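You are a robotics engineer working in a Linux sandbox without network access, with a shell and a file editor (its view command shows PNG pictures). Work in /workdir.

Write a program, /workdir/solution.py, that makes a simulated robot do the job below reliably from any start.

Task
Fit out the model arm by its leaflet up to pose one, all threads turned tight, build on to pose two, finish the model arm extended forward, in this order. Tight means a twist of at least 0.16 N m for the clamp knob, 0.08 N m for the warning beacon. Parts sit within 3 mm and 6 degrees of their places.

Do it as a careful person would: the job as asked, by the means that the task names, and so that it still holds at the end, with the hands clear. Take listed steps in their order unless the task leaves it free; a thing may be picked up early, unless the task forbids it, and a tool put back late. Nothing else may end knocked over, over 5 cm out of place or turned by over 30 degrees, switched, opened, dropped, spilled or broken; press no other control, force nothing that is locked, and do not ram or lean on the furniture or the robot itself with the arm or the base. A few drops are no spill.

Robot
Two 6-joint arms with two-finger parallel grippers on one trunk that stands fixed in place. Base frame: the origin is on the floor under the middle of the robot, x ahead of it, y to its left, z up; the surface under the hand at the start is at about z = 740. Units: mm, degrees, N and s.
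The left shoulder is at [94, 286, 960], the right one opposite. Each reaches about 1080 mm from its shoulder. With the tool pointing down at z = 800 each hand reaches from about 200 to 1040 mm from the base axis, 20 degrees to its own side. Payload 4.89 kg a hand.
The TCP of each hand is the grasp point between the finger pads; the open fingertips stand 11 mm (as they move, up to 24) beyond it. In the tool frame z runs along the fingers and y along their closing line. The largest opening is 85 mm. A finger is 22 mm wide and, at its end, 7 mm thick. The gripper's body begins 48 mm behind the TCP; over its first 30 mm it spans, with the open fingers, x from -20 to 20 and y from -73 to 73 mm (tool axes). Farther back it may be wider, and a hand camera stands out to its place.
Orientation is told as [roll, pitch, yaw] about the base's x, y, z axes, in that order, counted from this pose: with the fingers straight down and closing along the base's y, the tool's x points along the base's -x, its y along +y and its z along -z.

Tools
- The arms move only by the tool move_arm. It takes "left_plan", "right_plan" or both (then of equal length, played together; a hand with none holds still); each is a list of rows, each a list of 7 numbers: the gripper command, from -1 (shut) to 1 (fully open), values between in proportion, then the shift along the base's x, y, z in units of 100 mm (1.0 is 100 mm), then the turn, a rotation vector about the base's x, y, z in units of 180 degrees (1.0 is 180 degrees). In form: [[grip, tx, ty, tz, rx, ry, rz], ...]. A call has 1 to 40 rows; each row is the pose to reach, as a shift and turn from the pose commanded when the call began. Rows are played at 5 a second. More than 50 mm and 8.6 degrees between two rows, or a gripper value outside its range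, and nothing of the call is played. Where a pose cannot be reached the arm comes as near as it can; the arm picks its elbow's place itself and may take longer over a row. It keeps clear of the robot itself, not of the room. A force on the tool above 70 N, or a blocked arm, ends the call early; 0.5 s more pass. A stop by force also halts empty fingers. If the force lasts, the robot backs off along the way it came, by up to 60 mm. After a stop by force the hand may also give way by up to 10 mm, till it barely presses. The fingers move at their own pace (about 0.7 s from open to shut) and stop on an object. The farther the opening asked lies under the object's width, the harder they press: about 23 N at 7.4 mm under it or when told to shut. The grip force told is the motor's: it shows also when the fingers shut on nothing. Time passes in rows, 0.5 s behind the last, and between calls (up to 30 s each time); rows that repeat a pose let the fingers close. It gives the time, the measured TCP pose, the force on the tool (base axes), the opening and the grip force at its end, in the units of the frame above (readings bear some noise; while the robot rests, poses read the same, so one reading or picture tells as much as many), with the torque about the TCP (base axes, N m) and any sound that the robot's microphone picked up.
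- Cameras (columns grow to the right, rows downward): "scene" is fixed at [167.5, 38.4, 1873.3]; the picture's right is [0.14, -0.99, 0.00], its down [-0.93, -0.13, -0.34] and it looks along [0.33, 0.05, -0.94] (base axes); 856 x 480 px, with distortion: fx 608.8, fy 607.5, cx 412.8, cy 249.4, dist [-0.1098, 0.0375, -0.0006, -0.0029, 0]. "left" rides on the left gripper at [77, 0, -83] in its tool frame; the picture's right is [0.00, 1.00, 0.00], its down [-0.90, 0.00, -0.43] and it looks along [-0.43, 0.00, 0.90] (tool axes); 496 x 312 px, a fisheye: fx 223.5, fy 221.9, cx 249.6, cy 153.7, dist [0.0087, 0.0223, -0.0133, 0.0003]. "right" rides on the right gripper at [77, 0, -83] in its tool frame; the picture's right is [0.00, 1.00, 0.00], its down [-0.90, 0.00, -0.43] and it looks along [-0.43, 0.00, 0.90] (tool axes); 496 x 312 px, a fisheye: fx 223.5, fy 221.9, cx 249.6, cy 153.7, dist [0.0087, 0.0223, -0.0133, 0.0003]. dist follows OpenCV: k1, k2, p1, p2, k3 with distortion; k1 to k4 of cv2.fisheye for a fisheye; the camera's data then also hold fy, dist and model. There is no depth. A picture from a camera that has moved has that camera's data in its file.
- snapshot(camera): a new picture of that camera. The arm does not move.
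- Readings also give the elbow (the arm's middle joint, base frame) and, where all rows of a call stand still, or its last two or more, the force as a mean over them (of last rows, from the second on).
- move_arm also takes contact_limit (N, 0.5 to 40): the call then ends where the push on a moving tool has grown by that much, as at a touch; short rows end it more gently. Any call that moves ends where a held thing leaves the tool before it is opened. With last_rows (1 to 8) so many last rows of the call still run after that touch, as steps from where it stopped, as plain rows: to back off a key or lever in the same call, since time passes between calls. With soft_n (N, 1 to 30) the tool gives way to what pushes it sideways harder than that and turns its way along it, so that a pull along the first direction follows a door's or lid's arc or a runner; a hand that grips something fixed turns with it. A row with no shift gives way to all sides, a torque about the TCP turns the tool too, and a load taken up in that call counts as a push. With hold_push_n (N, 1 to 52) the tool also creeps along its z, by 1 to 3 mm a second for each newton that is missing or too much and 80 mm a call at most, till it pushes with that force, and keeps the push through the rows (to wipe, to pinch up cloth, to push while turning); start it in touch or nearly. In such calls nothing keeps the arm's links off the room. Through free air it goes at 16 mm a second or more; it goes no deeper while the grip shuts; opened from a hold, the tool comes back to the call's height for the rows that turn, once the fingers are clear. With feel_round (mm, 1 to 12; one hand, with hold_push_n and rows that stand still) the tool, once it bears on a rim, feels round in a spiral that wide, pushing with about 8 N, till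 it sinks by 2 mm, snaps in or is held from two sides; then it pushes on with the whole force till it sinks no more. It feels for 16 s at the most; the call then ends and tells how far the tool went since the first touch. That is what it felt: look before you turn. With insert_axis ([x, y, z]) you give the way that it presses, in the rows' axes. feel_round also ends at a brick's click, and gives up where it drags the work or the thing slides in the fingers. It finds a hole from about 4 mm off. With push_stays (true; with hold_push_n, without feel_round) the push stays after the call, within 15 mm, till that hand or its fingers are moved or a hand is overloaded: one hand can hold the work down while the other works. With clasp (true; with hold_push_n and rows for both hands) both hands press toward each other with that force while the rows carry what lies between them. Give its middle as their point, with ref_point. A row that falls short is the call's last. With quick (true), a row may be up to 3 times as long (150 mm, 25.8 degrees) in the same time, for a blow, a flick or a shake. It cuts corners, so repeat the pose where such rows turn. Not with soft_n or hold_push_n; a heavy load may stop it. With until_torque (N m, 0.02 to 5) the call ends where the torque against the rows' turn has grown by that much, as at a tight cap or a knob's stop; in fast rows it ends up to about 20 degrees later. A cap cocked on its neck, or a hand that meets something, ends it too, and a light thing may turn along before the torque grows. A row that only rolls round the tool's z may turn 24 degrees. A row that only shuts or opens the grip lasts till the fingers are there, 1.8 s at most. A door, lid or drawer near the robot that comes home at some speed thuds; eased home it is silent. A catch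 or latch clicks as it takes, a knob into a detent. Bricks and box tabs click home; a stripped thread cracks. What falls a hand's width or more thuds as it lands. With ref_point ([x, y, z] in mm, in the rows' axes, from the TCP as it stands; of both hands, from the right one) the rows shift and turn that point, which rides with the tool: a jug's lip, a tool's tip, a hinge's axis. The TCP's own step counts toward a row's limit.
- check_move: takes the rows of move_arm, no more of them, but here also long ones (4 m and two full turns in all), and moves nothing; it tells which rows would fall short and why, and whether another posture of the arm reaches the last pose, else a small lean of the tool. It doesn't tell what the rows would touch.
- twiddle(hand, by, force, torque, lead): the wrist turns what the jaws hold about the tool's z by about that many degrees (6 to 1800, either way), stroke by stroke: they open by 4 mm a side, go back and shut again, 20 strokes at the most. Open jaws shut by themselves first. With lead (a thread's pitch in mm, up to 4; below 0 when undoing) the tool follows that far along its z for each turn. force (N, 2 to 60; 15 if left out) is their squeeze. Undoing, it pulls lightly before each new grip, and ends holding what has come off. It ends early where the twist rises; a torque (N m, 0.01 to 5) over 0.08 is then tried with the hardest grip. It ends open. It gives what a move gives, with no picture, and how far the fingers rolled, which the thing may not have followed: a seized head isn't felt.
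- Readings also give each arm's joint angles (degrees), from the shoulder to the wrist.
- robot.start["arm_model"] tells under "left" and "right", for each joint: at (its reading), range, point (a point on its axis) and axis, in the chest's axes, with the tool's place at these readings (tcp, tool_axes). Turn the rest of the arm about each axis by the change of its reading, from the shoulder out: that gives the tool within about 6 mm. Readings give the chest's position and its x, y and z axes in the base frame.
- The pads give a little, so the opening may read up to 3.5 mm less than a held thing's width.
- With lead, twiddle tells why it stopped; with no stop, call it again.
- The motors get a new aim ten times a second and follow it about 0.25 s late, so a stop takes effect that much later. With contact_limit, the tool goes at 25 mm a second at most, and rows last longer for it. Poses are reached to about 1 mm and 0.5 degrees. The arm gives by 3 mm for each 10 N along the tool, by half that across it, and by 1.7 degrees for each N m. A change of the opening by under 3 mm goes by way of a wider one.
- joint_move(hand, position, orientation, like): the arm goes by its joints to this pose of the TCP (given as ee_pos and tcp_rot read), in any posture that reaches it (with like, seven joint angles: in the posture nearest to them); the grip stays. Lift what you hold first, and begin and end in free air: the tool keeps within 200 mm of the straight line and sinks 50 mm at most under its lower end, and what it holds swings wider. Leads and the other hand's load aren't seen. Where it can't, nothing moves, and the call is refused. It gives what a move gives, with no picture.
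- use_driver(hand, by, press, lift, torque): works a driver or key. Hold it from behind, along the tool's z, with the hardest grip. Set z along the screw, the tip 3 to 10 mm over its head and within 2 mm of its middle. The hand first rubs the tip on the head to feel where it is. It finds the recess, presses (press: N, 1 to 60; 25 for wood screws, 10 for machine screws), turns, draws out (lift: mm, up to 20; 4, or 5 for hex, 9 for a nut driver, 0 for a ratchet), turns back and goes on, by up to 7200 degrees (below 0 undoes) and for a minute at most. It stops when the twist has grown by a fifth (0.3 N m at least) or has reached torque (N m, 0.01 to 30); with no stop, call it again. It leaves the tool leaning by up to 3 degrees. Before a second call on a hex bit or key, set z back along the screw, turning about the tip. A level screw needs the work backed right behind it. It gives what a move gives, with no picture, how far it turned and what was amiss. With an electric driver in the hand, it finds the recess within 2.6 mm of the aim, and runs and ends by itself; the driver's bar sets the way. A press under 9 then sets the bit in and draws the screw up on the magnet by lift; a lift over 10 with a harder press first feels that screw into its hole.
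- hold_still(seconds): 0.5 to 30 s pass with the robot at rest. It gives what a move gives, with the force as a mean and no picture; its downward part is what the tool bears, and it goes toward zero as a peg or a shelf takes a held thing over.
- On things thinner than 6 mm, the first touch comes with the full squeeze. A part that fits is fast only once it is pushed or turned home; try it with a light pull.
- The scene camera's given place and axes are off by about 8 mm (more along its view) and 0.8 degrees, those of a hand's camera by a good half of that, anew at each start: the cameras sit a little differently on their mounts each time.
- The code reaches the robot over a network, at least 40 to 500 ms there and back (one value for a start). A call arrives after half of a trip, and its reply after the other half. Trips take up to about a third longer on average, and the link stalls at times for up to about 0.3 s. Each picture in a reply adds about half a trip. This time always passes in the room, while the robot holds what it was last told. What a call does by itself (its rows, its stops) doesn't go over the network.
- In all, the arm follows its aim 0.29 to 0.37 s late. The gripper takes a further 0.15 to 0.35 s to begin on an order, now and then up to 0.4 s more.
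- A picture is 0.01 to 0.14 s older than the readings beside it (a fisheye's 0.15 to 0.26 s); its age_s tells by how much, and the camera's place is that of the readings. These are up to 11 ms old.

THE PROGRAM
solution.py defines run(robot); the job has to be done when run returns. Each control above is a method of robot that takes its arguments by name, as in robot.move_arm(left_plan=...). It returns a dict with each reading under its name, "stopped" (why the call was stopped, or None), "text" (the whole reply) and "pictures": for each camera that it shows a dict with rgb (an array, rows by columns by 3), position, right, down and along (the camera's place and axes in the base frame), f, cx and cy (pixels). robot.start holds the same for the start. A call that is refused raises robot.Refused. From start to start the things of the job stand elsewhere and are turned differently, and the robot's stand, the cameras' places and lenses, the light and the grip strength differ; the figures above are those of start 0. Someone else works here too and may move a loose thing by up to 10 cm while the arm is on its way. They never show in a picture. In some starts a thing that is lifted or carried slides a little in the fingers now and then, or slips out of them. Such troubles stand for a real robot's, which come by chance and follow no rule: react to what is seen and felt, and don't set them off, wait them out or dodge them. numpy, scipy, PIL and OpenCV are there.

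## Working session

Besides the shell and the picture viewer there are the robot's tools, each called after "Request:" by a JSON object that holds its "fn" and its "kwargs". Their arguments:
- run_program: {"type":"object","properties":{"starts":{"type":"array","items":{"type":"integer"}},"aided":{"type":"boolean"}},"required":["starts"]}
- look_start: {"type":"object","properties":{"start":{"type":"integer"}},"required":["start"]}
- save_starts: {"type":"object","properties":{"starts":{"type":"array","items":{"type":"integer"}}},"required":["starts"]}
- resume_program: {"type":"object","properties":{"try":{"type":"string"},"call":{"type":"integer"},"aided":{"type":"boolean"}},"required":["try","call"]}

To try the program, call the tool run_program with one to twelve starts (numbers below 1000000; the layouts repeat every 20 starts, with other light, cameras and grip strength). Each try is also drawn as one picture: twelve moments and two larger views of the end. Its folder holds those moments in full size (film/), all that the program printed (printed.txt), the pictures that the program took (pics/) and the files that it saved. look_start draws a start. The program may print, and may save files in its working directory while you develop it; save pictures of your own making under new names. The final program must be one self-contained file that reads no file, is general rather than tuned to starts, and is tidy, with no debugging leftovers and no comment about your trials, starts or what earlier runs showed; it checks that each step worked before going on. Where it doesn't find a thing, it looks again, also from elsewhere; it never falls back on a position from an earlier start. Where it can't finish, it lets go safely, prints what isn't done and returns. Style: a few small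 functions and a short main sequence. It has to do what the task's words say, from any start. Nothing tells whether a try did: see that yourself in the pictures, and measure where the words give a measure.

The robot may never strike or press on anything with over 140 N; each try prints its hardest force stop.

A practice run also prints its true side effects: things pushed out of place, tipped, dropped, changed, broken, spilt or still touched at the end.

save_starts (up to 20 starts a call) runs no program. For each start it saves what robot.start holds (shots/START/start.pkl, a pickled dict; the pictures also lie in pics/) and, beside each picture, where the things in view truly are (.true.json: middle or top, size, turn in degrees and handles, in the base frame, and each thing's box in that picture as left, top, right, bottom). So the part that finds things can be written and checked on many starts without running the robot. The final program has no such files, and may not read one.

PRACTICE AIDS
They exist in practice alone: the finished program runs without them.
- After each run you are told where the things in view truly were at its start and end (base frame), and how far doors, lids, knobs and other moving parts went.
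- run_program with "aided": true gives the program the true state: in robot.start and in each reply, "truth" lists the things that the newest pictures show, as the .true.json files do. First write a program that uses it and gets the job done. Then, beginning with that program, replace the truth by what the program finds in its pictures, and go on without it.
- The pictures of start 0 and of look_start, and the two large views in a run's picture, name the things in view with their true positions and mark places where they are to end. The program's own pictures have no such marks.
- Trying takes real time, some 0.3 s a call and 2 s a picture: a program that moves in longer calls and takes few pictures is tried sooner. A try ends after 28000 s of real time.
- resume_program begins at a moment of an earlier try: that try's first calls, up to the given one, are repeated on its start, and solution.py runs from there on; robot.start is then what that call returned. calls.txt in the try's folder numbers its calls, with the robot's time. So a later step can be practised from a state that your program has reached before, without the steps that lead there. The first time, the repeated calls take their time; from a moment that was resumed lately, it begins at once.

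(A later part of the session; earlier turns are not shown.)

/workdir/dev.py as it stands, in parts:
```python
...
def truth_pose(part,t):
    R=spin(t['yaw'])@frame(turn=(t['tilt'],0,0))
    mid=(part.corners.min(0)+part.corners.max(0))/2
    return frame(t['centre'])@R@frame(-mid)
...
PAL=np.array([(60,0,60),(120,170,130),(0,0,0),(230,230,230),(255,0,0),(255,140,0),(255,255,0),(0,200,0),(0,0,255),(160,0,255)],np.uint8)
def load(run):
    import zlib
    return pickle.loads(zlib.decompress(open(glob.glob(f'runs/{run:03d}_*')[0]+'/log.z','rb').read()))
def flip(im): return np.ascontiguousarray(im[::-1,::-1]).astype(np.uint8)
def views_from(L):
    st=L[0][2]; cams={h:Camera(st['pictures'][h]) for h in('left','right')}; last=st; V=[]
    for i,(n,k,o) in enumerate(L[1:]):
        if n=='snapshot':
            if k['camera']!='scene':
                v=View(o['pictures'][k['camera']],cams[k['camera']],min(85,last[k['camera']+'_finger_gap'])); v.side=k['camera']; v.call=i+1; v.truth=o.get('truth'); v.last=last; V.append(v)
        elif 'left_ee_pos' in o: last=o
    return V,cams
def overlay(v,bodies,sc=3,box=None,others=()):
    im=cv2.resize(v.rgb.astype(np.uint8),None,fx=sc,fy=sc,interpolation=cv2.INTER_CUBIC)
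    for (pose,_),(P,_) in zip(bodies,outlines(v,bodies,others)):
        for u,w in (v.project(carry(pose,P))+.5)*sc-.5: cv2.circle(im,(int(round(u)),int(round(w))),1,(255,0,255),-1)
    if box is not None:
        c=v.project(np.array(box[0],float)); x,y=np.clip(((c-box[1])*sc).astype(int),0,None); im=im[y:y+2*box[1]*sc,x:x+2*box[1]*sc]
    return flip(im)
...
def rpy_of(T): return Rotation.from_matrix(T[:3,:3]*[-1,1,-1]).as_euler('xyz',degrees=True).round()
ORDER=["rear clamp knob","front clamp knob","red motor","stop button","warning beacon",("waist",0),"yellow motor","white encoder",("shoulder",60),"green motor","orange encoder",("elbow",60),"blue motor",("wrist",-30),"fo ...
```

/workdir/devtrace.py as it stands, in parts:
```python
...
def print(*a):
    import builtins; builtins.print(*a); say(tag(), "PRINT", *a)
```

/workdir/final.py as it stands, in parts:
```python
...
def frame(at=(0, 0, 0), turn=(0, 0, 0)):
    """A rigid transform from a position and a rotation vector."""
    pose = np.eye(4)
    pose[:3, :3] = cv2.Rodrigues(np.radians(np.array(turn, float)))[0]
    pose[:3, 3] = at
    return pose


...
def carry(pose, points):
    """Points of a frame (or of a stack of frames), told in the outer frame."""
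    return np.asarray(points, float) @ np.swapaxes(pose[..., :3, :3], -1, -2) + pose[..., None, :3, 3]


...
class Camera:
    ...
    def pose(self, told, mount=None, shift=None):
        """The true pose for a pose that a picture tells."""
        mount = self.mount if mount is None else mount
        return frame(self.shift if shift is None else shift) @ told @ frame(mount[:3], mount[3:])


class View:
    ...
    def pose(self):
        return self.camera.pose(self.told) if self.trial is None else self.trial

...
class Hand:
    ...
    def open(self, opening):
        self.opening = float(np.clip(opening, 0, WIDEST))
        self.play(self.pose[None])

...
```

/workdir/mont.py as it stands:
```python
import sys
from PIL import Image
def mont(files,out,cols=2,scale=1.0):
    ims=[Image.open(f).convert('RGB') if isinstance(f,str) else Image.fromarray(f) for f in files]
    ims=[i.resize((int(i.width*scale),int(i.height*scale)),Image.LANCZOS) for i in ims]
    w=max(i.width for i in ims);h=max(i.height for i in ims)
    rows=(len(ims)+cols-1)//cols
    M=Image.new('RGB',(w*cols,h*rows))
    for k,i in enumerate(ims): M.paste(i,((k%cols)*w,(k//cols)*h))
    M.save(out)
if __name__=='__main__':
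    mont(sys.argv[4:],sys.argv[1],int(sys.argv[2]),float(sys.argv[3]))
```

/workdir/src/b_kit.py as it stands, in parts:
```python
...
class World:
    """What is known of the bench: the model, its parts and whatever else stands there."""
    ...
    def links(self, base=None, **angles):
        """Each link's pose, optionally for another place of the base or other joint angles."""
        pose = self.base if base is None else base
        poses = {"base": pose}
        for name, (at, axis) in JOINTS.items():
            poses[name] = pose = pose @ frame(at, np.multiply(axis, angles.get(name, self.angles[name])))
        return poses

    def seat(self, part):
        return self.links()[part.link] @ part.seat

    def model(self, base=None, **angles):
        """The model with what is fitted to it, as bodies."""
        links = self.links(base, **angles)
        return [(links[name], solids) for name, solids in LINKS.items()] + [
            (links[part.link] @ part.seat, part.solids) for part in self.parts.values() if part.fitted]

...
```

```bash
cd /workdir && cat > last.sh <<'E'
# usage: sh last.sh [rundir-glob]
d=${1:-$(ls -d runs/* | tail -1)}; cat runs/${d#runs/}/out.txt | sed 's/; the commanded pose.*//; s/the force on the tool changed by as much as was asked/CONTACT/; s/stops so far: [0-9]*, the hardest at [0-9]* N//; s/it sank and bears again, or is held from two sides/SANK/; s/the [a-z]* tool went since the first touch/went/; s/stopped in row \([0-9]*\) ([a-z]* hand)/row\1/; s/  */ /g; s/call \([a-z]*\) move_arm/\1/; s/contact_limit/cl/; s/true yaw//; s/measure_//; s/the twist at the wrist rose to the torque asked for/TIGHT/; s/.\(turret\|shoulder\|elbow\|wrist\).: //g'
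E
sh last.sh 016_start3 | cut -c1-200
```

```text
 30 36.4 calibrate 0.88 [665.37 77.79 746.21] [-30. -0.16 0.2 -0.22] [array([-0.56, 1.88, 6.7 , -0.21, 0.38, 0.14]), array([ 0.49, -2.99, -0.92, -0.53, -0.18, 0.01])] [-0.35 0.06 -0.11]
 30 36.4 spot_parts [('rear cla', (503, 381, 0)), ('front cl', (565, 286, 0)), ('red moto', (698, -61, 0)), ('stop but', (630, -353, 0)), ('warning ', (534, 219, 0)), ('yellow m', (559, 146, 90)), ('w
 55 80.8 calibrate 0.84 [668.68 79.91 740.97] [-30.2 -0.06 0. -0.01] [array([ 1.46, 2.53, 13.34, -0.22, 0.36, 0.13]), array([ 1.87, -1.64, 6.12, -0.54, -0.13, 0.03])] [-1.48 0.29 0.29]
 55 80.8 choose_grip rear clamp knob left [0. 0. 0.] -> [0. 0. 0.]
 59 88.6 loose True [505.22 382.23 740.97] yaw 90.0 err [-0.78 -0.77 0.97]  138.0 tilt 0
 59 88.6 choose_grip rear clamp knob left [0. 0. 0.] -> [-0. 0. 0.]
 63 92.1 loose True [505.19 382.34 740.97] yaw 90.0 err [-0.81 -0.66 0.97]  138.0 tilt 0
 67 97.6 loose True [505.28 382.38 740.97] yaw 90.0 err [-0.72 -0.62 0.97]  138.0 tilt 0
 76 108.8 held d [-0.66 -0.02 0.75] [-0. 0.04 -0. ] err [-0.89 -0.12 0.16]  137.0 tilt 0 | unmoved err [-1.55 -0.1 0.9 ] true yaw 137.0 tilt 0
 78 112.4 left [('cl', 4)] rel [ 0.76 -0.03 7.14] F [ 4.2 0.1 -2.6] T [-0.04 -0.02 0.01] gap 27.1 row10: CONTACT
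 98 208.3 call left twiddle [('by', 115)] rel [ 0.14 -0.55 -0.26] F [-0.6 -1.1 -0.6] T [0. 0.01 0.04] gap 42.4 fingers rolled: 74.0 strokes: 3 stopped: TIGHT
 107 221.5 joints 0.84 [-30.04 -0.84 0. -0.01] {-0.0, 0.0, 0.0, -0.0}
 107 221.5 seated rear clamp knob 0.0 err [-1.51 -0.16 0.97]  137.0 tilt 0
 107 221.5 choose_grip front clamp knob left [0. 0. 0.] -> [ 0. 0. 120.]
 111 227.0 loose True [569.5 287.24 740.97] yaw 90.0 err [-1.5 -0.76 0.97]  74.0 tilt 0
 111 227.0 choose_grip front clamp knob left [0. 0. 0.] -> [ 0. 0. 120.]
 115 230.7 loose True [569.74 287.32 740.97] yaw 90.0 err [-1.26 -0.68 0.97]  74.0 tilt 0
 119 236.2 loose True [570.08 287.65 740.97] yaw 90.0 err [-0.92 -0.35 0.97]  74.0 tilt 0
 128 249.5 held d [-0.56 -0.01 0.62] [-0. -0.07 0. ] err [-1.47 -0.16 -0.01]  -166.0 tilt 0 | unmoved err [-1.2 -0.64 0.62] true yaw -166.0 tilt 0
 132 254.3 left [('cl', 4)] rel [ 0.5 -1.02 12.19] F [-0.3 -0.3 0.7] T [-0.02 -0.01 0. ] gap 27.4 row7: CONTACT
 133 259.8 left [('feel_round', 3)] rel [-0.58 0.92 7.29] F [0.3 0.2 0.9] T [0.01 0.03 0. ] gap 27.4 went: [-1.2, 1.9, -5.0] row3: SANK
 153 353.7 call left twiddle [('by', 115)] rel [-0.3 -0.04 -0.11] F [-0.3 1.4 0.1] T [0.02 0.03 0.02] gap 40.9 fingers rolled: 38.0 strokes: 2 stopped: TIGHT
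 162 366.6 joints 0.80 [-31.77 -0.83 0.38 -0.01] {-0.0, 0.0, 0.0, -0.0}
 162 366.6 seated front clamp knob -0.1 err [-1.2 -0.16 0.97]  -159.0 tilt 0
 162 366.6 choose_grip red motor left [ 0. 40. -150.] -> [ 0. 40. 90.]
 167 375.9 loose True [700.68 -56.82 740.97] yaw 134.3 err [-2.32 1.18 0.97]  -145.0 tilt 0
 167 375.9 choose_grip red motor left [ 0. -20. -46.] -> [ -0. -20. -90.]
 171 382.4 loose True [701.14 -57.66 740.97] yaw 125.4 err [-1.86 0.34 0.97]  -145.0 tilt 0
 171 382.4 choose_grip red motor left [ 0. 40. -145.] -> [-0. 40. 90.]
 175 388.8 loose True [701.81 -57.61 740.97] yaw 127.2 err [-1.19 0.39 0.97]  -145.0 tilt 0
 179 394.4 loose True [697.86 -60.61 740.97] yaw 125.3 err [-5.14 -2.61 0.97]  -145.0 tilt 0
 190 414.5 held d [-0.39 -0.01 -0.33] [ 0. 0.15 -0. ] err [-1.79 4.54 1.05]  90.0 tilt 0 | unmoved err [-1.81 3.98 1.05] true yaw 90.0 tilt 0
 194 420.0 left [('cl', 10)] rel [ 0.91 -0.19 9.81] F [-0.6 -1. 1.3] T [0.01 0.03 0. ] gap 34.8 row10: CONTACT
 195 437.4 left [('feel_round', 3)] rel [3.94 0.37 9.5 ] F [-2.4 3.2 6.9] T [ 0.11 0.06 -0.02] gap 34.8 went: [3.2, 0.4, 0.0]
 195 437.4 PRINT the red motor does not go on
 197 440.9 choose_grip stop button right [ 0. 15. 0.] -> [ 0. 15. 0.]
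 202 450.8 loose True [ 633.22 -350.27 740.97] yaw 90.0 err [-0.78 -0.27 0.97]  85.0 tilt 0
 202 450.8 choose_grip stop button right [ 0. 20. -0.] -> [-0. 20. 0.]
 206 454.5 loose True [ 633.35 -350.39 740.97] yaw 90.0 err [-0.65 -0.39 0.97]  85.0 tilt 0
 210 460.0 loose True [ 633.74 -350.3 740.97] yaw 90.0 err [-0.26 -0.3 0.97]  85.0 tilt 0
 217 470.1 held d [ 0.83 -0.14 -1.31] [-0. -0.67 0. ] err [ 0.03 -0.17 2. ]  85.0 tilt 0 | unmoved err [ 0.52 -0.03 0.5 ] true yaw 85.0 tilt 0
 220 475.7 right [('cl', 10)] rel [0.87 0.21 1.61] F [3.5 3.2 3.9] T [ 0.11 -0.07 -0.02] gap 33.4 heard: snap
 223 481.0 PRINT the right hand finds no place to look from
 223 481.0 choose_grip warning beacon left [0. 0. 0.] -> [ 0. 0. -30.]
 228 491.8 loose True [537.03 220.95 740.97] yaw 90.0 err [-0.97 -0.05 1.47]  69.0 tilt 0
 228 491.8 choose_grip warning beacon left [ 0. 0. -0.] -> [ 0. 0. -30.]
 232 495.5 loose True [537.12 220.95 740.97] yaw 90.0 err [-0.88 -0.05 1.47]  69.0 tilt 0
 236 501.1 loose True [537.07 220.93 740.97] yaw 90.0 err [-0.93 -0.07 1.47]  69.0 tilt 0
 244 510.6 held d [0.32 0.04 0.16] [0. 0.25 0. ] err [-1.29 -0.83 1.6 ]  39.0 tilt 0 | unmoved err [-1.11 -0.97 1.76] true yaw 39.0 tilt 0
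 248 516.0 left [('cl', 4)] rel [0.15 0.14 4.87] F [ 1.2 -0.6 1.6] T [0.01 0.04 0.03] gap 26.8 row9: CONTACT
 260 576.1 call left twiddle [('by', 115)] rel [-0.41 0.55 0.67] F [ 0. 0.9 -1.1] T [0.03 0.02 0.03] gap 40.2 fingers rolled: 0.0 strokes: 2 stopped: TIGHT
 269 586.9 joints 0.65 [-29.66 -0.47 0.38 -0.01] {0.0, -0.0, -0.0, -0.0}
 269 586.9 seated warning beacon -0.43 err [-1.5 -0.06 0.47]  42.0 tilt 0
 269 586.9 choose_hold waist 0 right [ 0.85 0.4 -0.34] [-10.08 -2.37 57.04]
 284 616.4 joints 0.68 [-0.75 -0.07 -0.13 -0.01] {-0.0, -0.0, 30.0, -0.0}
 284 616.4 choose_grip yellow motor left [ 0. -10. 15.] -> [ 0. -10. -1.]
 289 627.0 loose True [562.89 147.1 758.47] yaw -77.2 err [-1.71 -0.45 1.47]  -78.0 tilt 90
 289 627.0 choose_grip yellow motor left [ 0. -10. 13.] -> [ 0. -10. -1.]
 293 630.4 loose False [569.98 160.2 758.47] yaw -50.1 err [ 1.69 -86.05 1.47]  -83.0 tilt 90
 293 630.4 PRINT the yellow motor is not where it was
 320 663.0 spot_parts [('yellow m', (571, 237, 90)), ('white en', (704, -114, 0)), ('green mo', (536, 46, 90)), ('orange e', (716, -175, 0)), ('blue mot', (524, -55, 90)), ('force se', (501, -157, 0))
 320 663.0 choose_grip yellow motor left [ 0. -10. -0.] -> [ 0. -10. -1.]
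 325 679.1 loose True [570.21 238.34 758.47] yaw -82.7 err [-1.66 0.31 1.47]  -83.0 tilt 90
 329 684.7 loose True [570.64 238.27 758.47] yaw -82.4 err [-1.22 0.15 1.47]  -83.0 tilt 90
 335 692.4 held d [-0.16 -0. 0.28] [ 0. 0.03 -0. ] err [-0.73 0.32 1.2 ]  -91.0 tilt 90 | unmoved err [-0.94 0.33 1.44] true yaw -91.0 tilt 90
 338 698.2 left [('cl', 10)] rel [-0.33 0.17 -0.32] F [-3.6 2.3 0.4] T [-0.03 -0.06 0.09] gap 34.8 heard: snap
 347 708.7 joints 0.80 [-0.84 -0.01 0.03 -0.01] {-0.0, -0.0, 29.2, -0.0}
 347 708.7 seated yellow motor 0.51 err [-1.31 -0.42 0.97]  -91.0 tilt 90
 347 708.7 choose_grip white encoder right [ 0. 40. -75.] -> [ 0. -50. -1.]
 352 719.6 loose True [ 703.06 -116.4 740.97] yaw 90.0 err [-0.94 -1.4 1.22]  88.0 tilt 0
 356 725.1 loose True [ 703.41 -116.61 740.97] yaw 90.0 err [-0.59 -1.61 1.22]  88.0 tilt 0
 363 736.3 held d [-0.08 -0.02 0.13] [ 0. -0. -0.] err [-2.21 -0.17 0.61]  90.0 tilt 90 | unmoved err [-2.36 -0.15 0.63] true yaw 90.0 tilt 90
 367 742.6 right [('cl', 10)] rel [-0.24 0.49 2.19] F [-9.2 -1.9 -0.3] T [ 0.02 0.15 -0.17] gap 31.4 heard: snap
 376 754.3 joints 0.79 [-1.05 -0.14 0.28 -0.33] {-0.0, -0.0, 29.3, -0.0}
 376 754.3 seated white encoder 0.54 err [-0.56 0.18 0.97]  89.0 tilt 90
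 376 754.3 choose_hold shoulder 60 left [ 0.85 -0.4 -0.34] [-10.22 2.44 67.1 ]
 392 788.7 joints 0.78 [-1.43 61.34 0.03 -0.19] {61.3, 28.6, 0.1, 0.0}
 392 788.7 choose_grip green motor left [ 0. -15. -0.] -> [-30. -13. 6.]
 396 793.9 loose True [535.12 48.17 754.97] yaw -86.2 err [-0.85 0.11 0.97]  -86.0 tilt 90
 400 799.6 loose True [535.53 47.88 754.97] yaw -86.6 err [-0.44 -0.07 0.97]  -86.0 tilt 90
 409 810.3 held d [ 0.01 -0.06 0.29] [ 0. 0. -0.] err [-0.37 -0.13 1.28]  -91.0 tilt 90 | unmoved err [-0.42 0.06 1.5 ] true yaw -91.0 tilt 90
 413 817.2 left [('cl', 10)] rel [-0.35 -0.09 -0.5 ] F [-3.7 1.5 -3.4] T [ 0.07 -0.09 0.01] gap 27.8 heard: snap
 422 828.3 joints 0.81 [-1.62 61.69 -0.87 -0.12] {0.1, 0.1, 61.4, 28.7}
 422 828.3 seated green motor 0.18 err [-1.44 -0.46 0.65]  -91.0 tilt 90
 422 828.3 choose_grip orange encoder right [ 0. 40. -90.] -> [-20. -48. 14.]
 427 839.4 loose True [ 716.25 -175.34 740.97] yaw 90.0 err [-1.75 -1.34 1.22]  -78.0 tilt 0
 431 844.9 loose True [ 716.64 -175.6 740.97] yaw 90.0 err [-1.36 -1.6 1.22]  -78.0 tilt 0
 441 859.8 held d [ 0.18 -0.06 0.28] [-0. -0.03 0. ] err [-2.87 0.06 0.9 ]  89.0 tilt 90 | unmoved err [-2.97 0.19 1.2 ] true yaw 89.0 tilt 90
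 444 865.3 right [('cl', 10)] rel [-0.69 0.22 1.85] F [-5.4 0.7 -2.5] T [0.04 0.11 0.18] gap 25.9 heard: snap
 453 876.7 joints 0.75 [-1.68 61.97 -0.81 0.68] {0.1, 61.4, 0.1, 28.7}
 453 876.7 seated orange encoder 0.07 err [-0.77 -0.93 0.27]  89.0 tilt 90
 453 876.7 choose_hold elbow 60 right [ 0.82 -0.57 -0. ] [ 8.73 4.39 55. ]
 468 908.1 joints 0.73 [-2.09 62.39 60.09 0.23] {61.9, 60.3, 28.5, 0.2}
 468 908.1 choose_grip blue motor right [ 0. -20. 30.] -> [ 34. -17. -13.]
 472 913.7 loose True [524.21 -55.06 750.97] yaw -58.5 err [-2.02 -0.33 0.97]  -58.0 tilt 90
 476 919.3 loose True [525.2 -54.93 750.97] yaw -58.9 err [-1.08 -0.13 0.97]  -58.0 tilt 90
 483 927.9 held d [-0.2 -0.08 -0.39] [ 0. -0.33 -0. ] err [-1.54 -0.95 1.36]  -92.0 tilt 90 | unmoved err [-1.58 -0.69 1.09] true yaw -92.0 tilt 90
 487 934.5 right [('cl', 10)] rel [-0.29 0.8 -0.73] F [-1.4 3. 0.9] T [0.04 0.01 0.1 ] gap 19.8 
 489 937.6 right [('cl', 22)] rel [-0.2 0.27 -4.88] F [-3.9 -1.2 0. ] T [ 0.02 -0.03 0.33] gap 19.8 heard: snap
 498 948.9 joints 0.73 [-0.45 62.15 60.89 -0.65] {60.4, 0.2, 62.1, 30.0}
 498 948.9 seated blue motor -0.76 err [-2.29 0.12 0.67]  -90.0 tilt 90
 498 948.9 choose_hold wrist -30 right [ 0.7 -0.7 -0.17] [ 9.29 5.71 33.42]
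 512 975.9 joints 0.73 [ -0.27 62.78 61.54 -36.2 ] {61.0, -32.6, 62.7, 30.0}
 512 975.9 choose_grip force sensor right [ 0. 45. 0.] -> [ 0. -43. 90.]
 516 983.0 loose True [ 503.62 -155.06 740.97] yaw 123.7 err [ 0.62 -0.06 0.97]  33.0 tilt 0
 516 983.0 choose_grip force sensor right [ -0. 45. -56.] -> [ -0. -43. 90.]
 520 988.0 loose True [ 502.63 -155.94 740.97] yaw 162.9 err [-0.37 -0.94 0.97]  33.0 tilt 0
 520 988.0 choose_grip force sensor right [ -0. 45. -17.] -> [ -0. -43. 90.]
 524 992.9 loose True [ 503.72 -155.75 740.97] yaw 175.7 err [ 0.72 -0.75 0.97]  33.0 tilt 0
 524 992.9 PRINT the force sensor is not where it was
 551 1025.5 spot_parts [('force se', (501, -155, 0)), ('model ha', (608, -110, 0))]
 551 1025.5 choose_grip force sensor right [ 0. 45. 0.] -> [ 0. -43. 90.]
 556 1040.7 loose True [ 503.61 -155.12 740.97] yaw 118.8 err [ 0.61 -0.12 0.97]  33.0 tilt 0
 556 1040.7 choose_grip force sensor right [ 0. 45. 14.] -> [ 20. -41. 76.]
 560 1044.5 loose True [ 503.91 -154.71 740.97] yaw 79.0 err [0.91 0.29 0.97]  33.0 tilt 0
 560 1044.5 choose_grip force sensor right [ -0. 45. -11.] -> [ 0. -43. 90.]
 564 1048.6 loose True [ 503.45 -155.83 740.97] yaw 90.1 err [ 0.45 -0.83 0.97]  33.0 tilt 0
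 564 1048.6 PRINT the force sensor is not where it was
 591 1080.5 spot_parts [('force se', (501, -157, 0)), ('model ha', (608, -116, 0))]
 591 1080.5 choose_grip force sensor right [ 0. 45. 15.] -> [ 20. -41. 76.]
 596 1096.0 loose True [ 503.78 -154.63 740.97] yaw 95.9 err [0.78 0.37 0.97]  33.0 tilt 0
 596 1096.0 choose_grip force sensor right [-0. 45. 6.] -> [ 0. -43. 90.]
 600 1099.8 loose True [ 503.79 -154.99 740.97] yaw 112.4 err [0.79 0.01 0.97]  33.0 tilt 0
 600 1099.8 choose_grip force sensor right [-0. 45. 7.] -> [ 20. -41. 76.]
 604 1103.4 loose True [ 503.95 -154.67 740.97] yaw 116.3 err [0.95 0.33 0.97]  33.0 tilt 0
 608 1108.9 loose True [ 503.64 -154.4 740.97] yaw 122.5 err [0.64 0.6 0.97]  33.0 tilt 0
 617 1121.6 held d [-0.18 -0.1 -0.18] [ 0.25 0.05 -0.25] err [-0.84 -1.38 1.24]  118.0 tilt 88 | unmoved err [-1.01 -1.39 1.01] true yaw 118.0 tilt 88
 619 1125.1 right [('cl', 10)] rel [0.36 0.24 8.94] F [-0.4 -2.1 -0.9] T [0. 0. 0.01] gap 35.4 row10: CONTACT
 620 1135.3 right [('feel_round', 3)] rel [3.73 0.1 3.61] F [-0.7 -0.8 -0.5] T [-0.06 -0.01 -0.01] gap 35.4 went: [3.2, 5.4, 0.6] row3: SANK
 621 1138.1 right [('cl', 14)] rel [ 4.39 -0.22 -1.52] F [ 0.5 -8.9 -1.3] T [-0.23 0.01 0.02] gap 35.4 
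 631 1152.5 joints 0.62 [ -0.6 62.86 62.49 -33.63] {70.4, -33.1, 63.1, 30.0}
 631 1152.5 seated force sensor None err [-16.08 -22.62 69.59]  -121.0 tilt 151
 631 1152.5 PRINT the force sensor is not home
 631 1152.5 choose_grip model hand right [ -0. -45. -15.] -> [ -0. 47. -91.]
 635 1157.4 loose True [ 606.92 -115.91 740.97] yaw 172.9 err [-3.08 -3.91 0.97]  83.0 tilt 0
 639 1163.3 loose True [ 608.22 -111.13 740.97] yaw 172.3 err [-1.78 0.87 0.97]  83.0 tilt 0
 648 1176.5 held d [ 0.04 -0.06 0.05] [ 0. -0.67 0. ] err [-1.15 -1.75 0.46]  0.0 tilt 91 | unmoved err [-1.1 -1.81 0.19] true yaw 0.0 tilt 91
 651 1182.0 right [('cl', 10)] rel [-1.13 -0.07 -0.23] F [ 0.7 0.1 -0.6] T [-0.04 -0.01 -0.03] gap 42.0 
 662 1197.8 joints 0.60 [ -1.02 62.78 64.46 -37.33] {70.4, -33.1, 63.1, 30.0}
 662 1197.8 seated model hand None err [ 4.12 -9.01 67.81]  -6.0 tilt 90
 662 1197.8 PRINT the model hand is not home
 663 1201.8 end cpu 55.70364396
```

View /workdir/runs/016_start3/film.png

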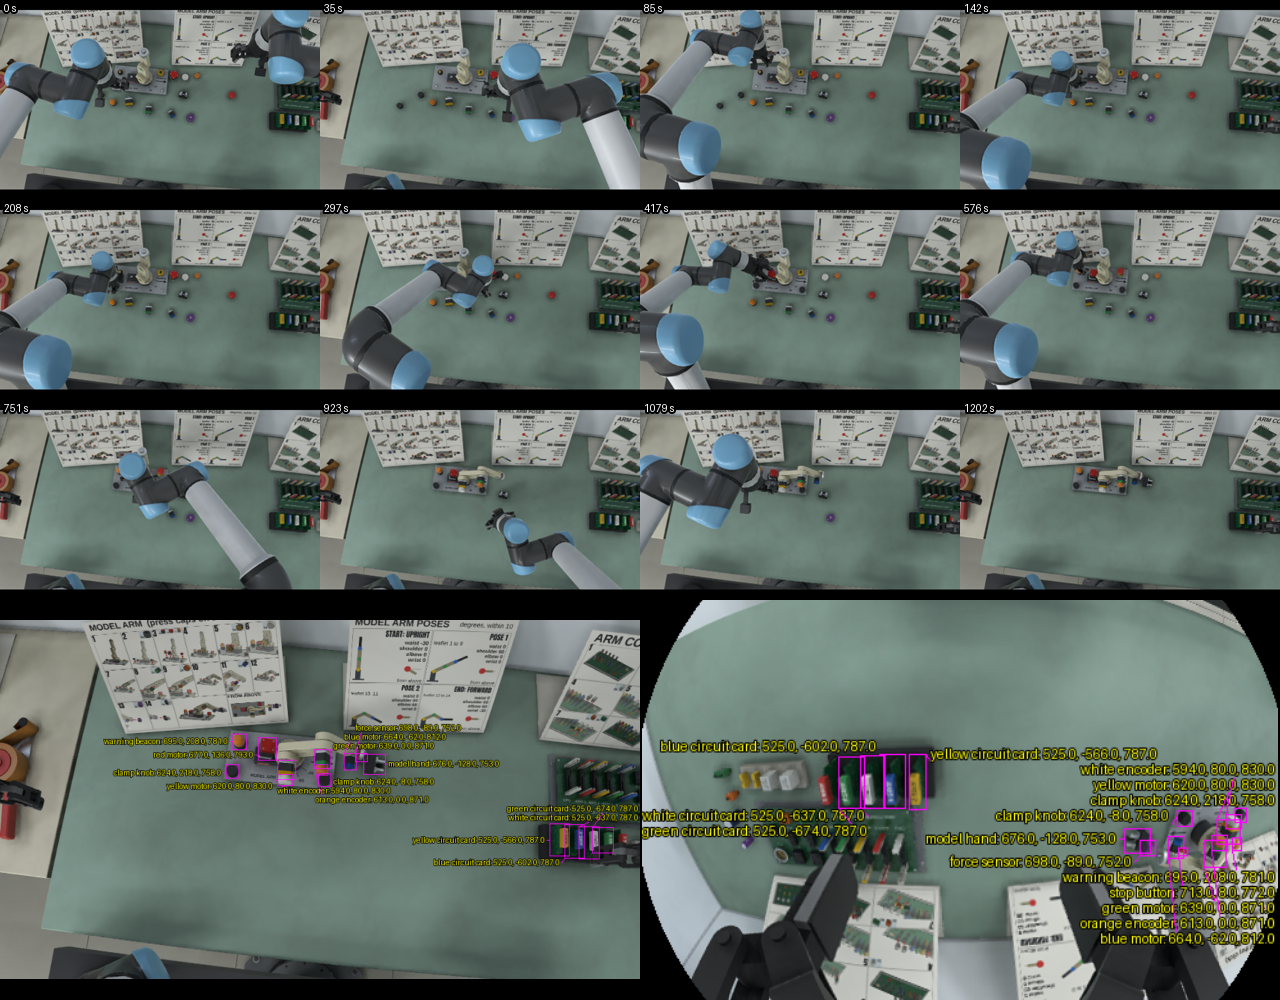

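```bash
cd /workdir && sed -i 's/^def load(run):/def load(run,start=""):/; s/runs\/{run:03d}_\*/runs\/{run:03d}_start{start if start!="" else "*"}/' dev.py && cat > t2.py <<'E'
from dev import *
def show(L,idx):
  for i in idx:
    n,k,o=L[i]
    if 'left_ee_pos' in o:
        h='right' if 'right_plan' in k or k.get('hand')=='right' else 'left'
        p=k.get(h+'_plan')
        print(i,n,h,None if p is None else (len(p),np.round(p[-1],2)),o['time_s'],o[h+'_ee_pos'],o[h+'_tcp_rot'],o[h+'_joint angles'],o[h+'_finger_gap'],[l for l in o['text'].split('\n') if not l.startswith(('left_','right_','chest','time_s','left joints','right joints'))])
if __name__=='__main__':
  L=load(16,0); show(L,range(len(L)-5,len(L)))
  L=load(16,1); show(L,range(len(L)-5,len(L)))
  L=load(16,2); show(L,range(0,len(L)))
  L=load(16,3); show(L,range(78,84))
E
python3 t2.py | cut -c1-330
```

```text
74 move_arm left (13, array([-0.15,  0.  ,  0.  ,  0.  ,  0.  ,  0.  ,  0.  ])) 113.2 [623.2, 268.0, 785.0] [0.2, 0.0, 0.2] [1.9, 30.4, 0.0, 109.4, 139.8, 90.2, 2.1] 36.1 []
75 move_arm left (13, array([-0.15,  0.01,  0.  , -0.01, -0.  , -0.  , -0.  ])) 117.5 [623.8, 267.8, 783.8] [0.0, 0.1, 0.0] [1.9, 30.6, 0.0, 109.3, 139.8, 90.0, 1.8] 36.3 []
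76 move_arm left (13, array([-0.15,  0.  ,  0.  ,  0.  , -0.  , -0.  ,  0.  ])) 121.5 [624.7, 268.0, 783.7] [-0.2, 0.0, 0.2] [1.7, 30.6, 0.0, 109.3, 139.9, 89.8, 1.9] 36.8 []
77 move_arm left (13, array([-0.15, -0.01,  0.  , -0.  ,  0.  ,  0.  , -0.  ])) 125.9 [624.0, 268.5, 784.1] [-0.1, 0.0, -0.1] [1.8, 30.5, 0.0, 109.4, 140.0, 89.9, 1.6] 36.8 []
78 move_arm left (13, array([-0.15,  0.  , -0.  , -0.01,  0.  , -0.  ,  0.  ])) 128.2 [624.3, 267.6, 782.8] [0.0, 0.0, -33.3] [1.9, 30.7, 0.0, 109.3, 140.1, 90.0, -31.5] 27.4 ['stopped in row 6 (left hand): the held thing left the tool; the commanded pose is now the measured one']
8 move_arm left (6, array([ 1.  ,  2.  ,  0.  , -0.02,  0.  ,  0.  ,  0.  ])) 14.4 [699.5, 374.0, 1116.9] [0.0, -0.1, 0.0] [-8.0, 18.5, 0.0, 72.1, 90.7, 90.0, -7.9] 85.5 []
9 hold_still left None 15.8 [699.2, 374.1, 1117.0] [0.0, -0.1, 0.0] [-8.0, 18.4, 0.0, 72.2, 90.8, 90.0, -7.9] 85.5 []
11 move_arm left (7, array([ 1.  ,  0.01, -2.4 ,  0.03,  0.  ,  0.  , -0.  ])) 18.9 [704.1, 138.6, 1119.8] [0.0, 0.1, 0.0] [12.6, 27.9, 0.0, 58.2, 86.1, 89.9, 12.6] 85.5 []
0 start left None 0.0 [539.6, 151.8, 1097.5] [0.0, 0.0, 0.0] [15.1, 5.9, 0.0, 90.5, 96.4, 90.0, 15.1] 85.4 []
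1 move_arm left (2, array([1.  , 0.  , 0.  , 0.22, 0.  , 0.  , 0.  ])) 1.2 [540.6, 151.8, 1118.4] [0.0, 0.0, 0.0] [15.1, 5.7, 0.0, 87.6, 93.3, 90.0, 15.1] 85.4 []
2 move_arm right (3, array([1. , 0. , 0. , 0.6, 0. , 0. , 0. ])) 2.7 [643.8, -401.3, 1121.8] [0.0, 0.0, 0.0] [-11.5, 10.4, 0.0, 81.7, 92.1, 90.0, -11.5] 85.3 []
3 move_arm right (7, array([ 1.  , -2.14, -0.99, -0.01,  0.  ,  0.  , -0.  ])) 4.9 [427.4, -504.5, 1119.3] [-0.1, 0.0, 0.1] [-33.7, -19.2, 0.0, 109.2, 90.1, 90.0, -33.8] 85.3 []
78 move_arm left (17, array([-1.  , -0.  , -0.  , -0.15, -0.  ,  0.  ,  0.  ])) 112.4 [624.1, 218.1, 784.7] [0.1, -0.4, 0.0] [6.8, 31.8, 0.0, 107.0, 139.1, 90.1, 6.8] 27.1 ["stopped in row 10 (left hand): the force on the tool changed by as much as was asked; the commanded pose now lies on the row's line, as far along as the too
79 move_arm left (13, array([-0.17,  0.  ,  0.  ,  0.  ,  0.  ,  0.  ,  0.  ])) 116.6 [623.5, 218.4, 785.9] [0.1, 0.1, 0.5] [6.8, 31.8, 0.0, 106.6, 138.2, 90.1, 7.2] 34.6 []
80 move_arm left (13, array([-0.17,  0.01, -0.  , -0.02,  0.  , -0.  , -0.  ])) 120.5 [624.2, 217.4, 783.8] [0.2, -0.5, -0.3] [6.9, 31.9, 0.0, 107.0, 139.5, 90.3, 6.6] 35.5 []
81 move_arm left (13, array([-0.17, -0.  ,  0.01,  0.  , -0.  ,  0.  ,  0.  ])) 124.5 [623.8, 218.5, 783.9] [0.0, -0.3, 0.3] [6.7, 31.9, 0.0, 107.0, 139.2, 90.0, 7.0] 35.5 []
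82 move_arm left (13, array([-0.17,  0.  , -0.  , -0.  ,  0.  , -0.  , -0.  ])) 129.0 [623.8, 218.0, 784.0] [0.2, -0.7, -0.4] [6.9, 31.9, 0.0, 107.2, 139.7, 90.3, 6.5] 35.5 []
83 move_arm left (13, array([-0.17,  0.  ,  0.  , -0.01, -0.  ,  0.  ,  0.  ])) 133.2 [624.0, 218.2, 782.9] [0.2, 0.0, 0.0] [6.8, 32.1, 0.0, 106.7, 138.9, 90.2, 6.9] 35.5 []
```

```bash
cd /workdir && cat >> dev.py <<'E'
def setup(run,start):
    """views with the run's own calibration"""
    import re
    L=load(run,start); V,cams=views_from(L); w=World(740.0)
    line=[l for l in open(f'runs/{run:03d}_start{start}/out.txt') if ' calibrate ' in l][-1]
    A=[np.array(re.split(r'[ ,]+',m.strip()),float) for m in re.findall(r'\[([-0-9., ]+)\]',line)]
    w.base=frame(A[0]); w.angles=dict(zip(w.angles,A[1])); cams['left'].mount=A[2]; cams['right'].mount=A[3]; cams['right'].shift=A[4]
    for v in V[:8]: v.colours
    return L,{v.call:v for v in V},cams,w
def tpose(v,w,name):
    p=w.parts[name]; t=[t for t in v.truth if t['name'] in name][0]; return truth_pose(p,t)
def save(ims,name,cols=3):
    from PIL import Image
    h=max(i.shape[0] for i in ims); wd=max(i.shape[1] for i in ims); rows=-(-len(ims)//cols); M=np.zeros((rows*h,cols*wd,3),np.uint8)
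    for k,i in enumerate(ims): M[k//cols*h:k//cols*h+i.shape[0],k%cols*wd:k%cols*wd+i.shape[1]]=i
    Image.fromarray(M).save('v/'+name+'.png')
E
cat > t2.py <<'E'
from dev import *
L,V,cams,w=setup(16,3)
ims=[]
for c,n in ((167,'red motor'),(175,'red motor'),(179,'red motor'),(190,'red motor'),(520,'force sensor'),(608,'force sensor'),(617,'force sensor'),(635,'model hand'),(639,'model hand')):
    v=V[c]; P=tpose(v,w,n); p=w.parts[n]
    ims.append(overlay(v,[(P,p.solids)],3,(carry(P,[p.centre])[0],65)))
save(ims,'a')
E
python3 t2.py
```

```text
(no output)
```

View /workdir/v/a.png

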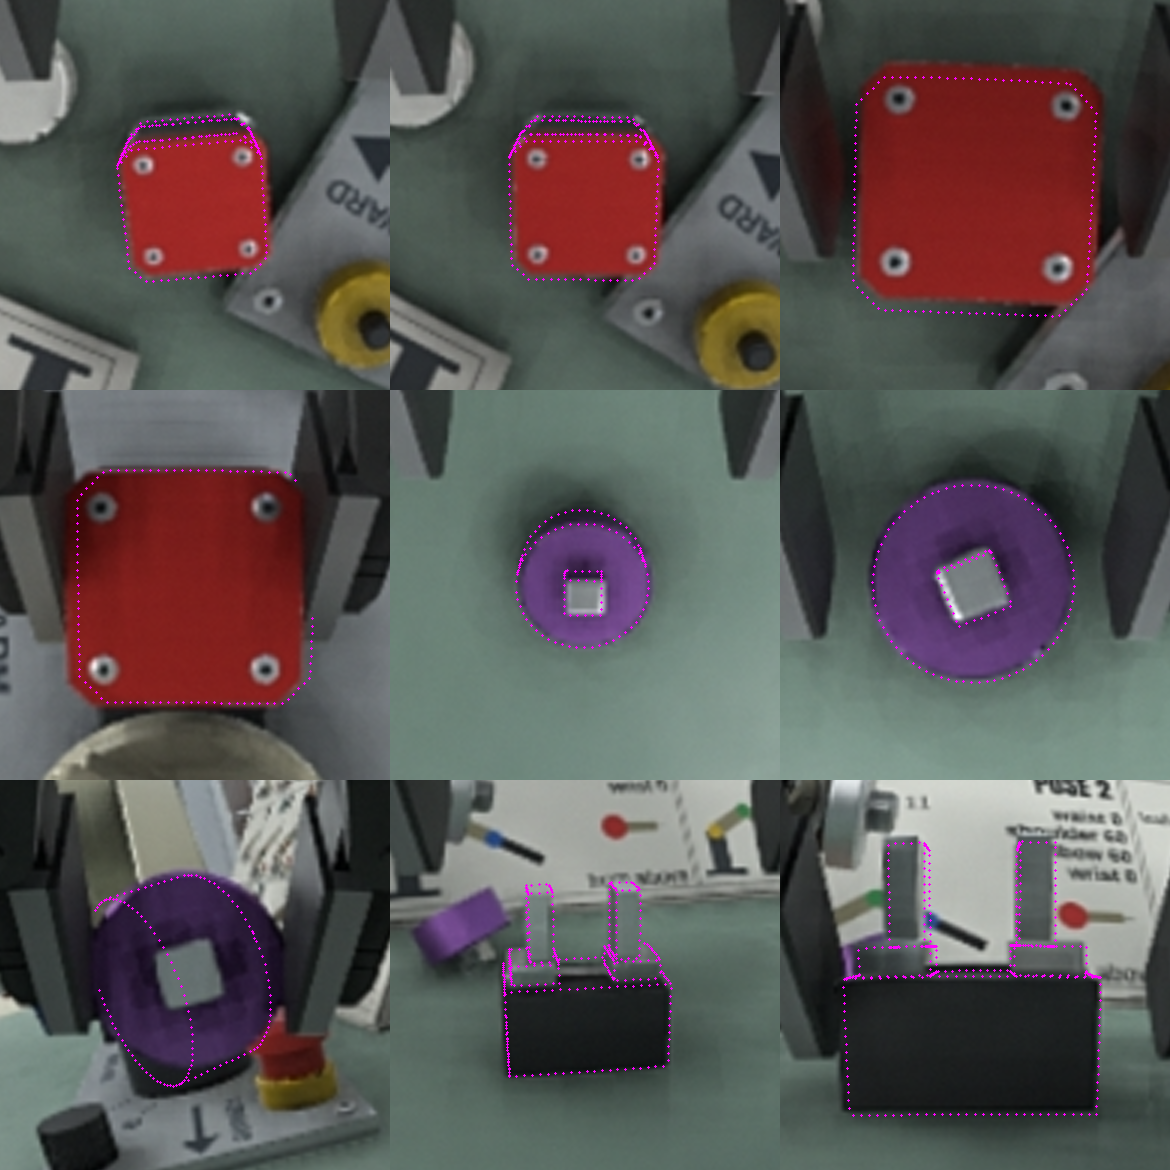

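```bash
cd /workdir && cat > t2.py <<'E'
from dev import *
L,V,cams,w=setup(16,3)
print(list(V))
for n in ORDER[:13]:
    if isinstance(n,str): w.parts[n].fitted=True
ims=[]
for ang in (dict(waist=-0.27,shoulder=62.78,elbow=61.54,wrist=-36.2),dict(waist=0,shoulder=62.7,elbow=61,wrist=-32.6)):
  w.angles=ang
  for c in (509,512):
    c=max(k for k in V if k<=c); v=V[c]; print(c,rpy_of(v.tool),v.eye)
    ims.append(overlay(v,w.model(),5,(w.links()['wrist'][:3,3]+(0,-15,0),60)))
save(ims,'a',2)
E
python3 t2.py
```

```text
[7, 10, 13, 16, 21, 24, 27, 30, 33, 36, 39, 42, 46, 49, 52, 55, 59, 63, 67, 76, 104, 107, 111, 115, 119, 128, 159, 162, 167, 171, 175, 179, 190, 202, 206, 210, 217, 228, 232, 236, 244, 266, 269, 281, 284, 289, 293, 297, 300, 303, 306, 311, 314, 317, 320, 325, 329, 335, 344, 347, 352, 356, 363, 373, 376, 389, 392, 396, 400, 409, 419, 422, 427, 431, 441, 450, 453, 465, 468, 472, 476, 483, 495, 498, 509, 512, 516, 520, 524, 528, 531, 534, 537, 542, 545, 548, 551, 556, 560, 564, 568, 571, 574, 577, 582, 585, 588, 591, 596, 600, 604, 608, 617, 628, 631, 635, 639, 648, 659, 662]
509 [ -0. -10.   0.] [ 575.71  -69.17 1008.74]
512 [  1. -50.  -0.] [479.82 -70.49 906.26]
509 [ -0. -10.   0.] [ 575.71  -69.17 1008.74]
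512 [  1. -50.  -0.] [479.82 -70.49 906.26]
```

View /workdir/v/a.png

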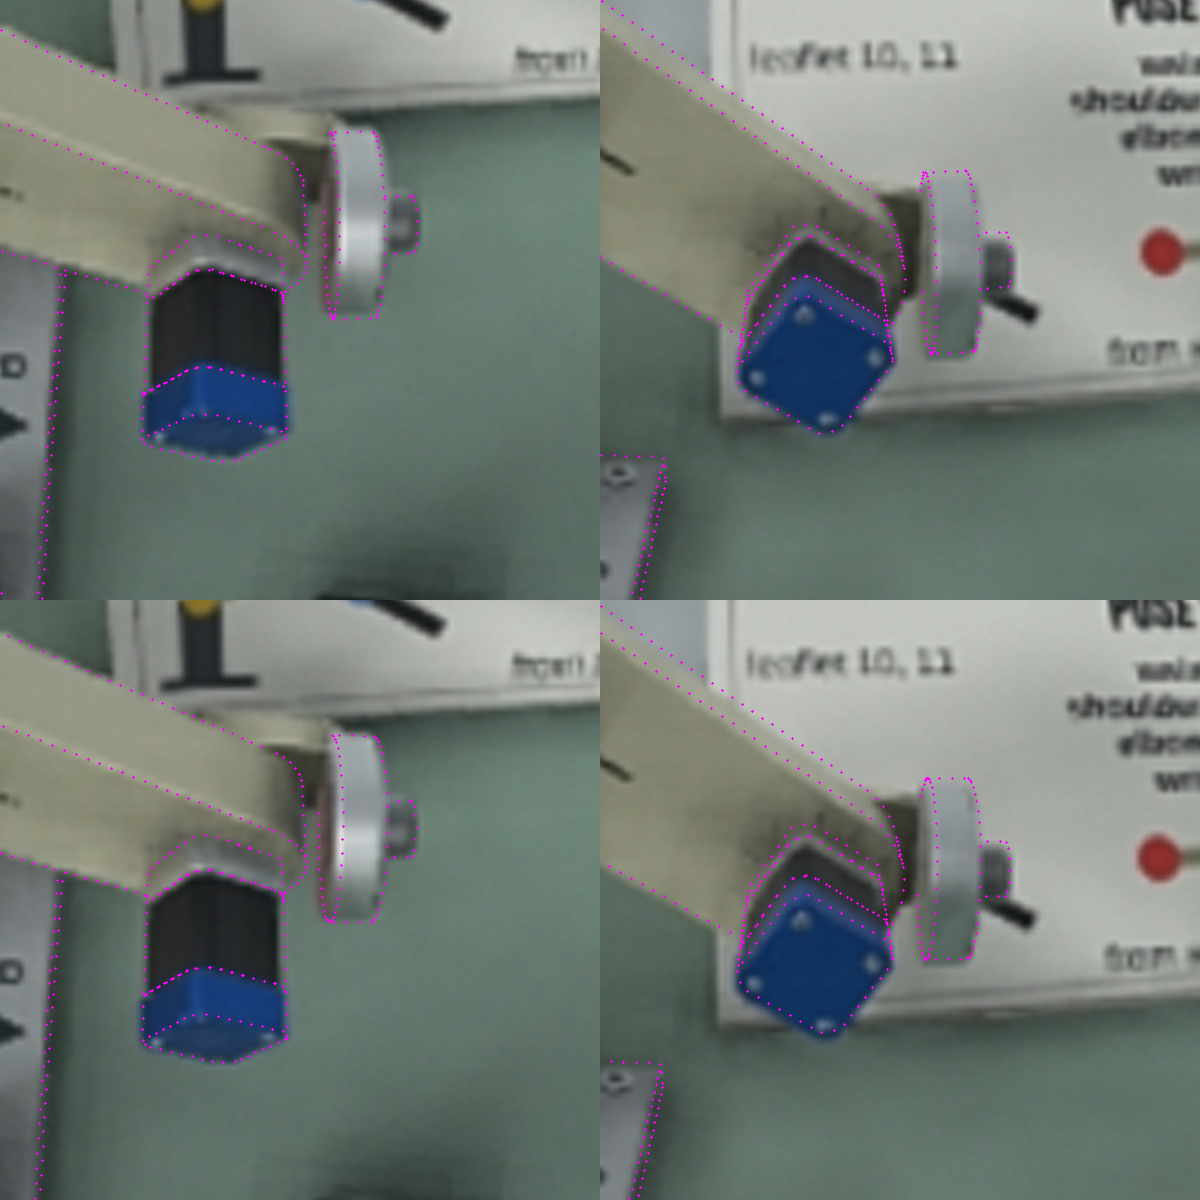

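```bash
cd /workdir && cat > t2.py <<'E'
from dev import *
L,V,cams,w=setup(16,3)
W=World(740.); W.base=frame((670,80,740))
for i in range(616,624):
    n,k,o=L[i]
    T={t['name']:t for t in o.get('truth',[])}
    ang={n.split()[-1]:t['now'] for n,t in T.items() if 'now' in t and 'model' in n}
    if 'wrist' in ang:
        W.angles=dict(waist=ang.get('turret',30)-30,shoulder=ang.get('shoulder',62.7),elbow=ang['elbow'],wrist=ang['wrist'])
    s=T.get('force sensor')
    print(i,n,ang,s and (s['centre'],s['yaw'],s['tilt']),carry(W.seat(W.parts['force sensor']),[(0,0,12)])[0],o.get('right_ee_pos'),o.get('right_wrist_force'),T['model arm wrist'].get('pivot') if 'model arm wrist' in T else None)
w.angles=dict(waist=-0.27,shoulder=62.78,elbow=61.54,wrist=-36.2)
print(carry(w.seat(W.parts['force sensor']),[(0,0,12),(0,0,8),(0,0,20)]))
W.angles=dict(waist=0,shoulder=62.7,elbow=61,wrist=-32.6)
print(carry(W.seat(W.parts['force sensor']),[(0,0,12),(0,0,8),(0,0,20)]), W.links()['wrist'][:3,3])
print(T['model arm wrist'])
E
python3 t2.py; grep -n -i "sensor" runs/01[12]*/out.txt | cut -c1-220 | head -20
```

```text
616 hold_still {'wrist': -32.6, 'elbow': 61.0, 'shoulder': 62.7} ([683.0, -125.0, 825.0], 118.0, 88) [ 685.   -112.68  823.31] [685.5, -141.7, 837.3] [-0.1, 0.0, -0.7] [670.0, -70.0, 824.0]
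617 snapshot {'wrist': -32.6, 'elbow': 61.0, 'shoulder': 62.7} ([683.0, -125.0, 825.0], 118.0, 88) [ 685.   -112.68  823.31] None None [670.0, -70.0, 824.0]
618 move_arm {'wrist': -32.6, 'elbow': 61.0, 'shoulder': 62.7} ([684.0, -122.0, 825.0], 102.0, 88) [ 685.   -112.68  823.31] [686.9, -138.8, 837.2] [0.8, 0.5, -0.3] [670.0, -70.0, 824.0]
619 move_arm {'wrist': -32.6, 'elbow': 61.5, 'shoulder': 62.8} ([684.0, -120.0, 825.0], 92.0, 88) [ 685.   -112.25  821.99] [686.8, -136.5, 837.4] [-0.4, -2.1, -0.9] [670.0, -70.0, 823.0]
620 move_arm {'wrist': -33.0, 'elbow': 66.0, 'shoulder': 63.0} ([687.0, -115.0, 825.0], 78.0, 80) [ 685.   -108.02  812.98] [690.6, -130.8, 837.9] [-0.7, -0.8, -0.5] [670.0, -66.0, 817.0]
621 move_arm {'wrist': -33.0, 'elbow': 67.6, 'shoulder': 63.0} ([688.0, -111.0, 825.0], 85.0, 66) [ 685.   -106.36  809.99] [691.3, -125.6, 837.6] [0.5, -8.9, -1.3] [670.0, -64.0, 816.0]
622 move_arm {'wrist': -33.1, 'elbow': 70.3, 'shoulder': 63.1} ([688.0, -106.0, 826.0], 85.0, 66) [ 685.   -103.34  804.81] [691.4, -120.8, 838.1] [0.3, -5.8, -0.5] [670.0, -62.0, 812.0]
623 move_arm {'wrist': -33.1, 'elbow': 70.4, 'shoulder': 63.1} ([698.0, -89.0, 752.0], -121.0, 151) [ 685.   -103.23  804.63] [691.5, -120.8, 838.1] [-0.2, 0.1, 0.1] [670.0, -62.0, 812.0]
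[[ 682.77 -112.37  825.59]
 [ 682.79 -108.37  825.46]
 [ 682.74 -120.37  825.85]]
[[ 685.   -112.68  823.31]
 [ 685.   -108.68  823.39]
 [ 685.   -120.68  823.16]] [670.   -70.69 824.12]
{'name': 'model arm wrist', 'centre': [691.0, -79.0, 809.0], 'moves': 'turns', 'axis': [1.0, 0.0, 0.0], 'pivot': [670.0, -62.0, 812.0], 'now': -33.1, 'shut_open': [-100.0, 100.0]}
runs/012_start0/out.txt:48:   truth force sensor [498.0, -278.0, 852.0] 81.0 0 None
runs/012_start0/out.txt:52:   truth force sensor [684.0, -44.0, 956.0] 90.0 37 None
runs/012_start0/out.txt:54:   truth force sensor [684.0, -39.0, 943.0] 90.0 13 None
runs/012_start0/out.txt:59:   truth force sensor [684.0, -39.0, 943.0] 90.0 13 None
```

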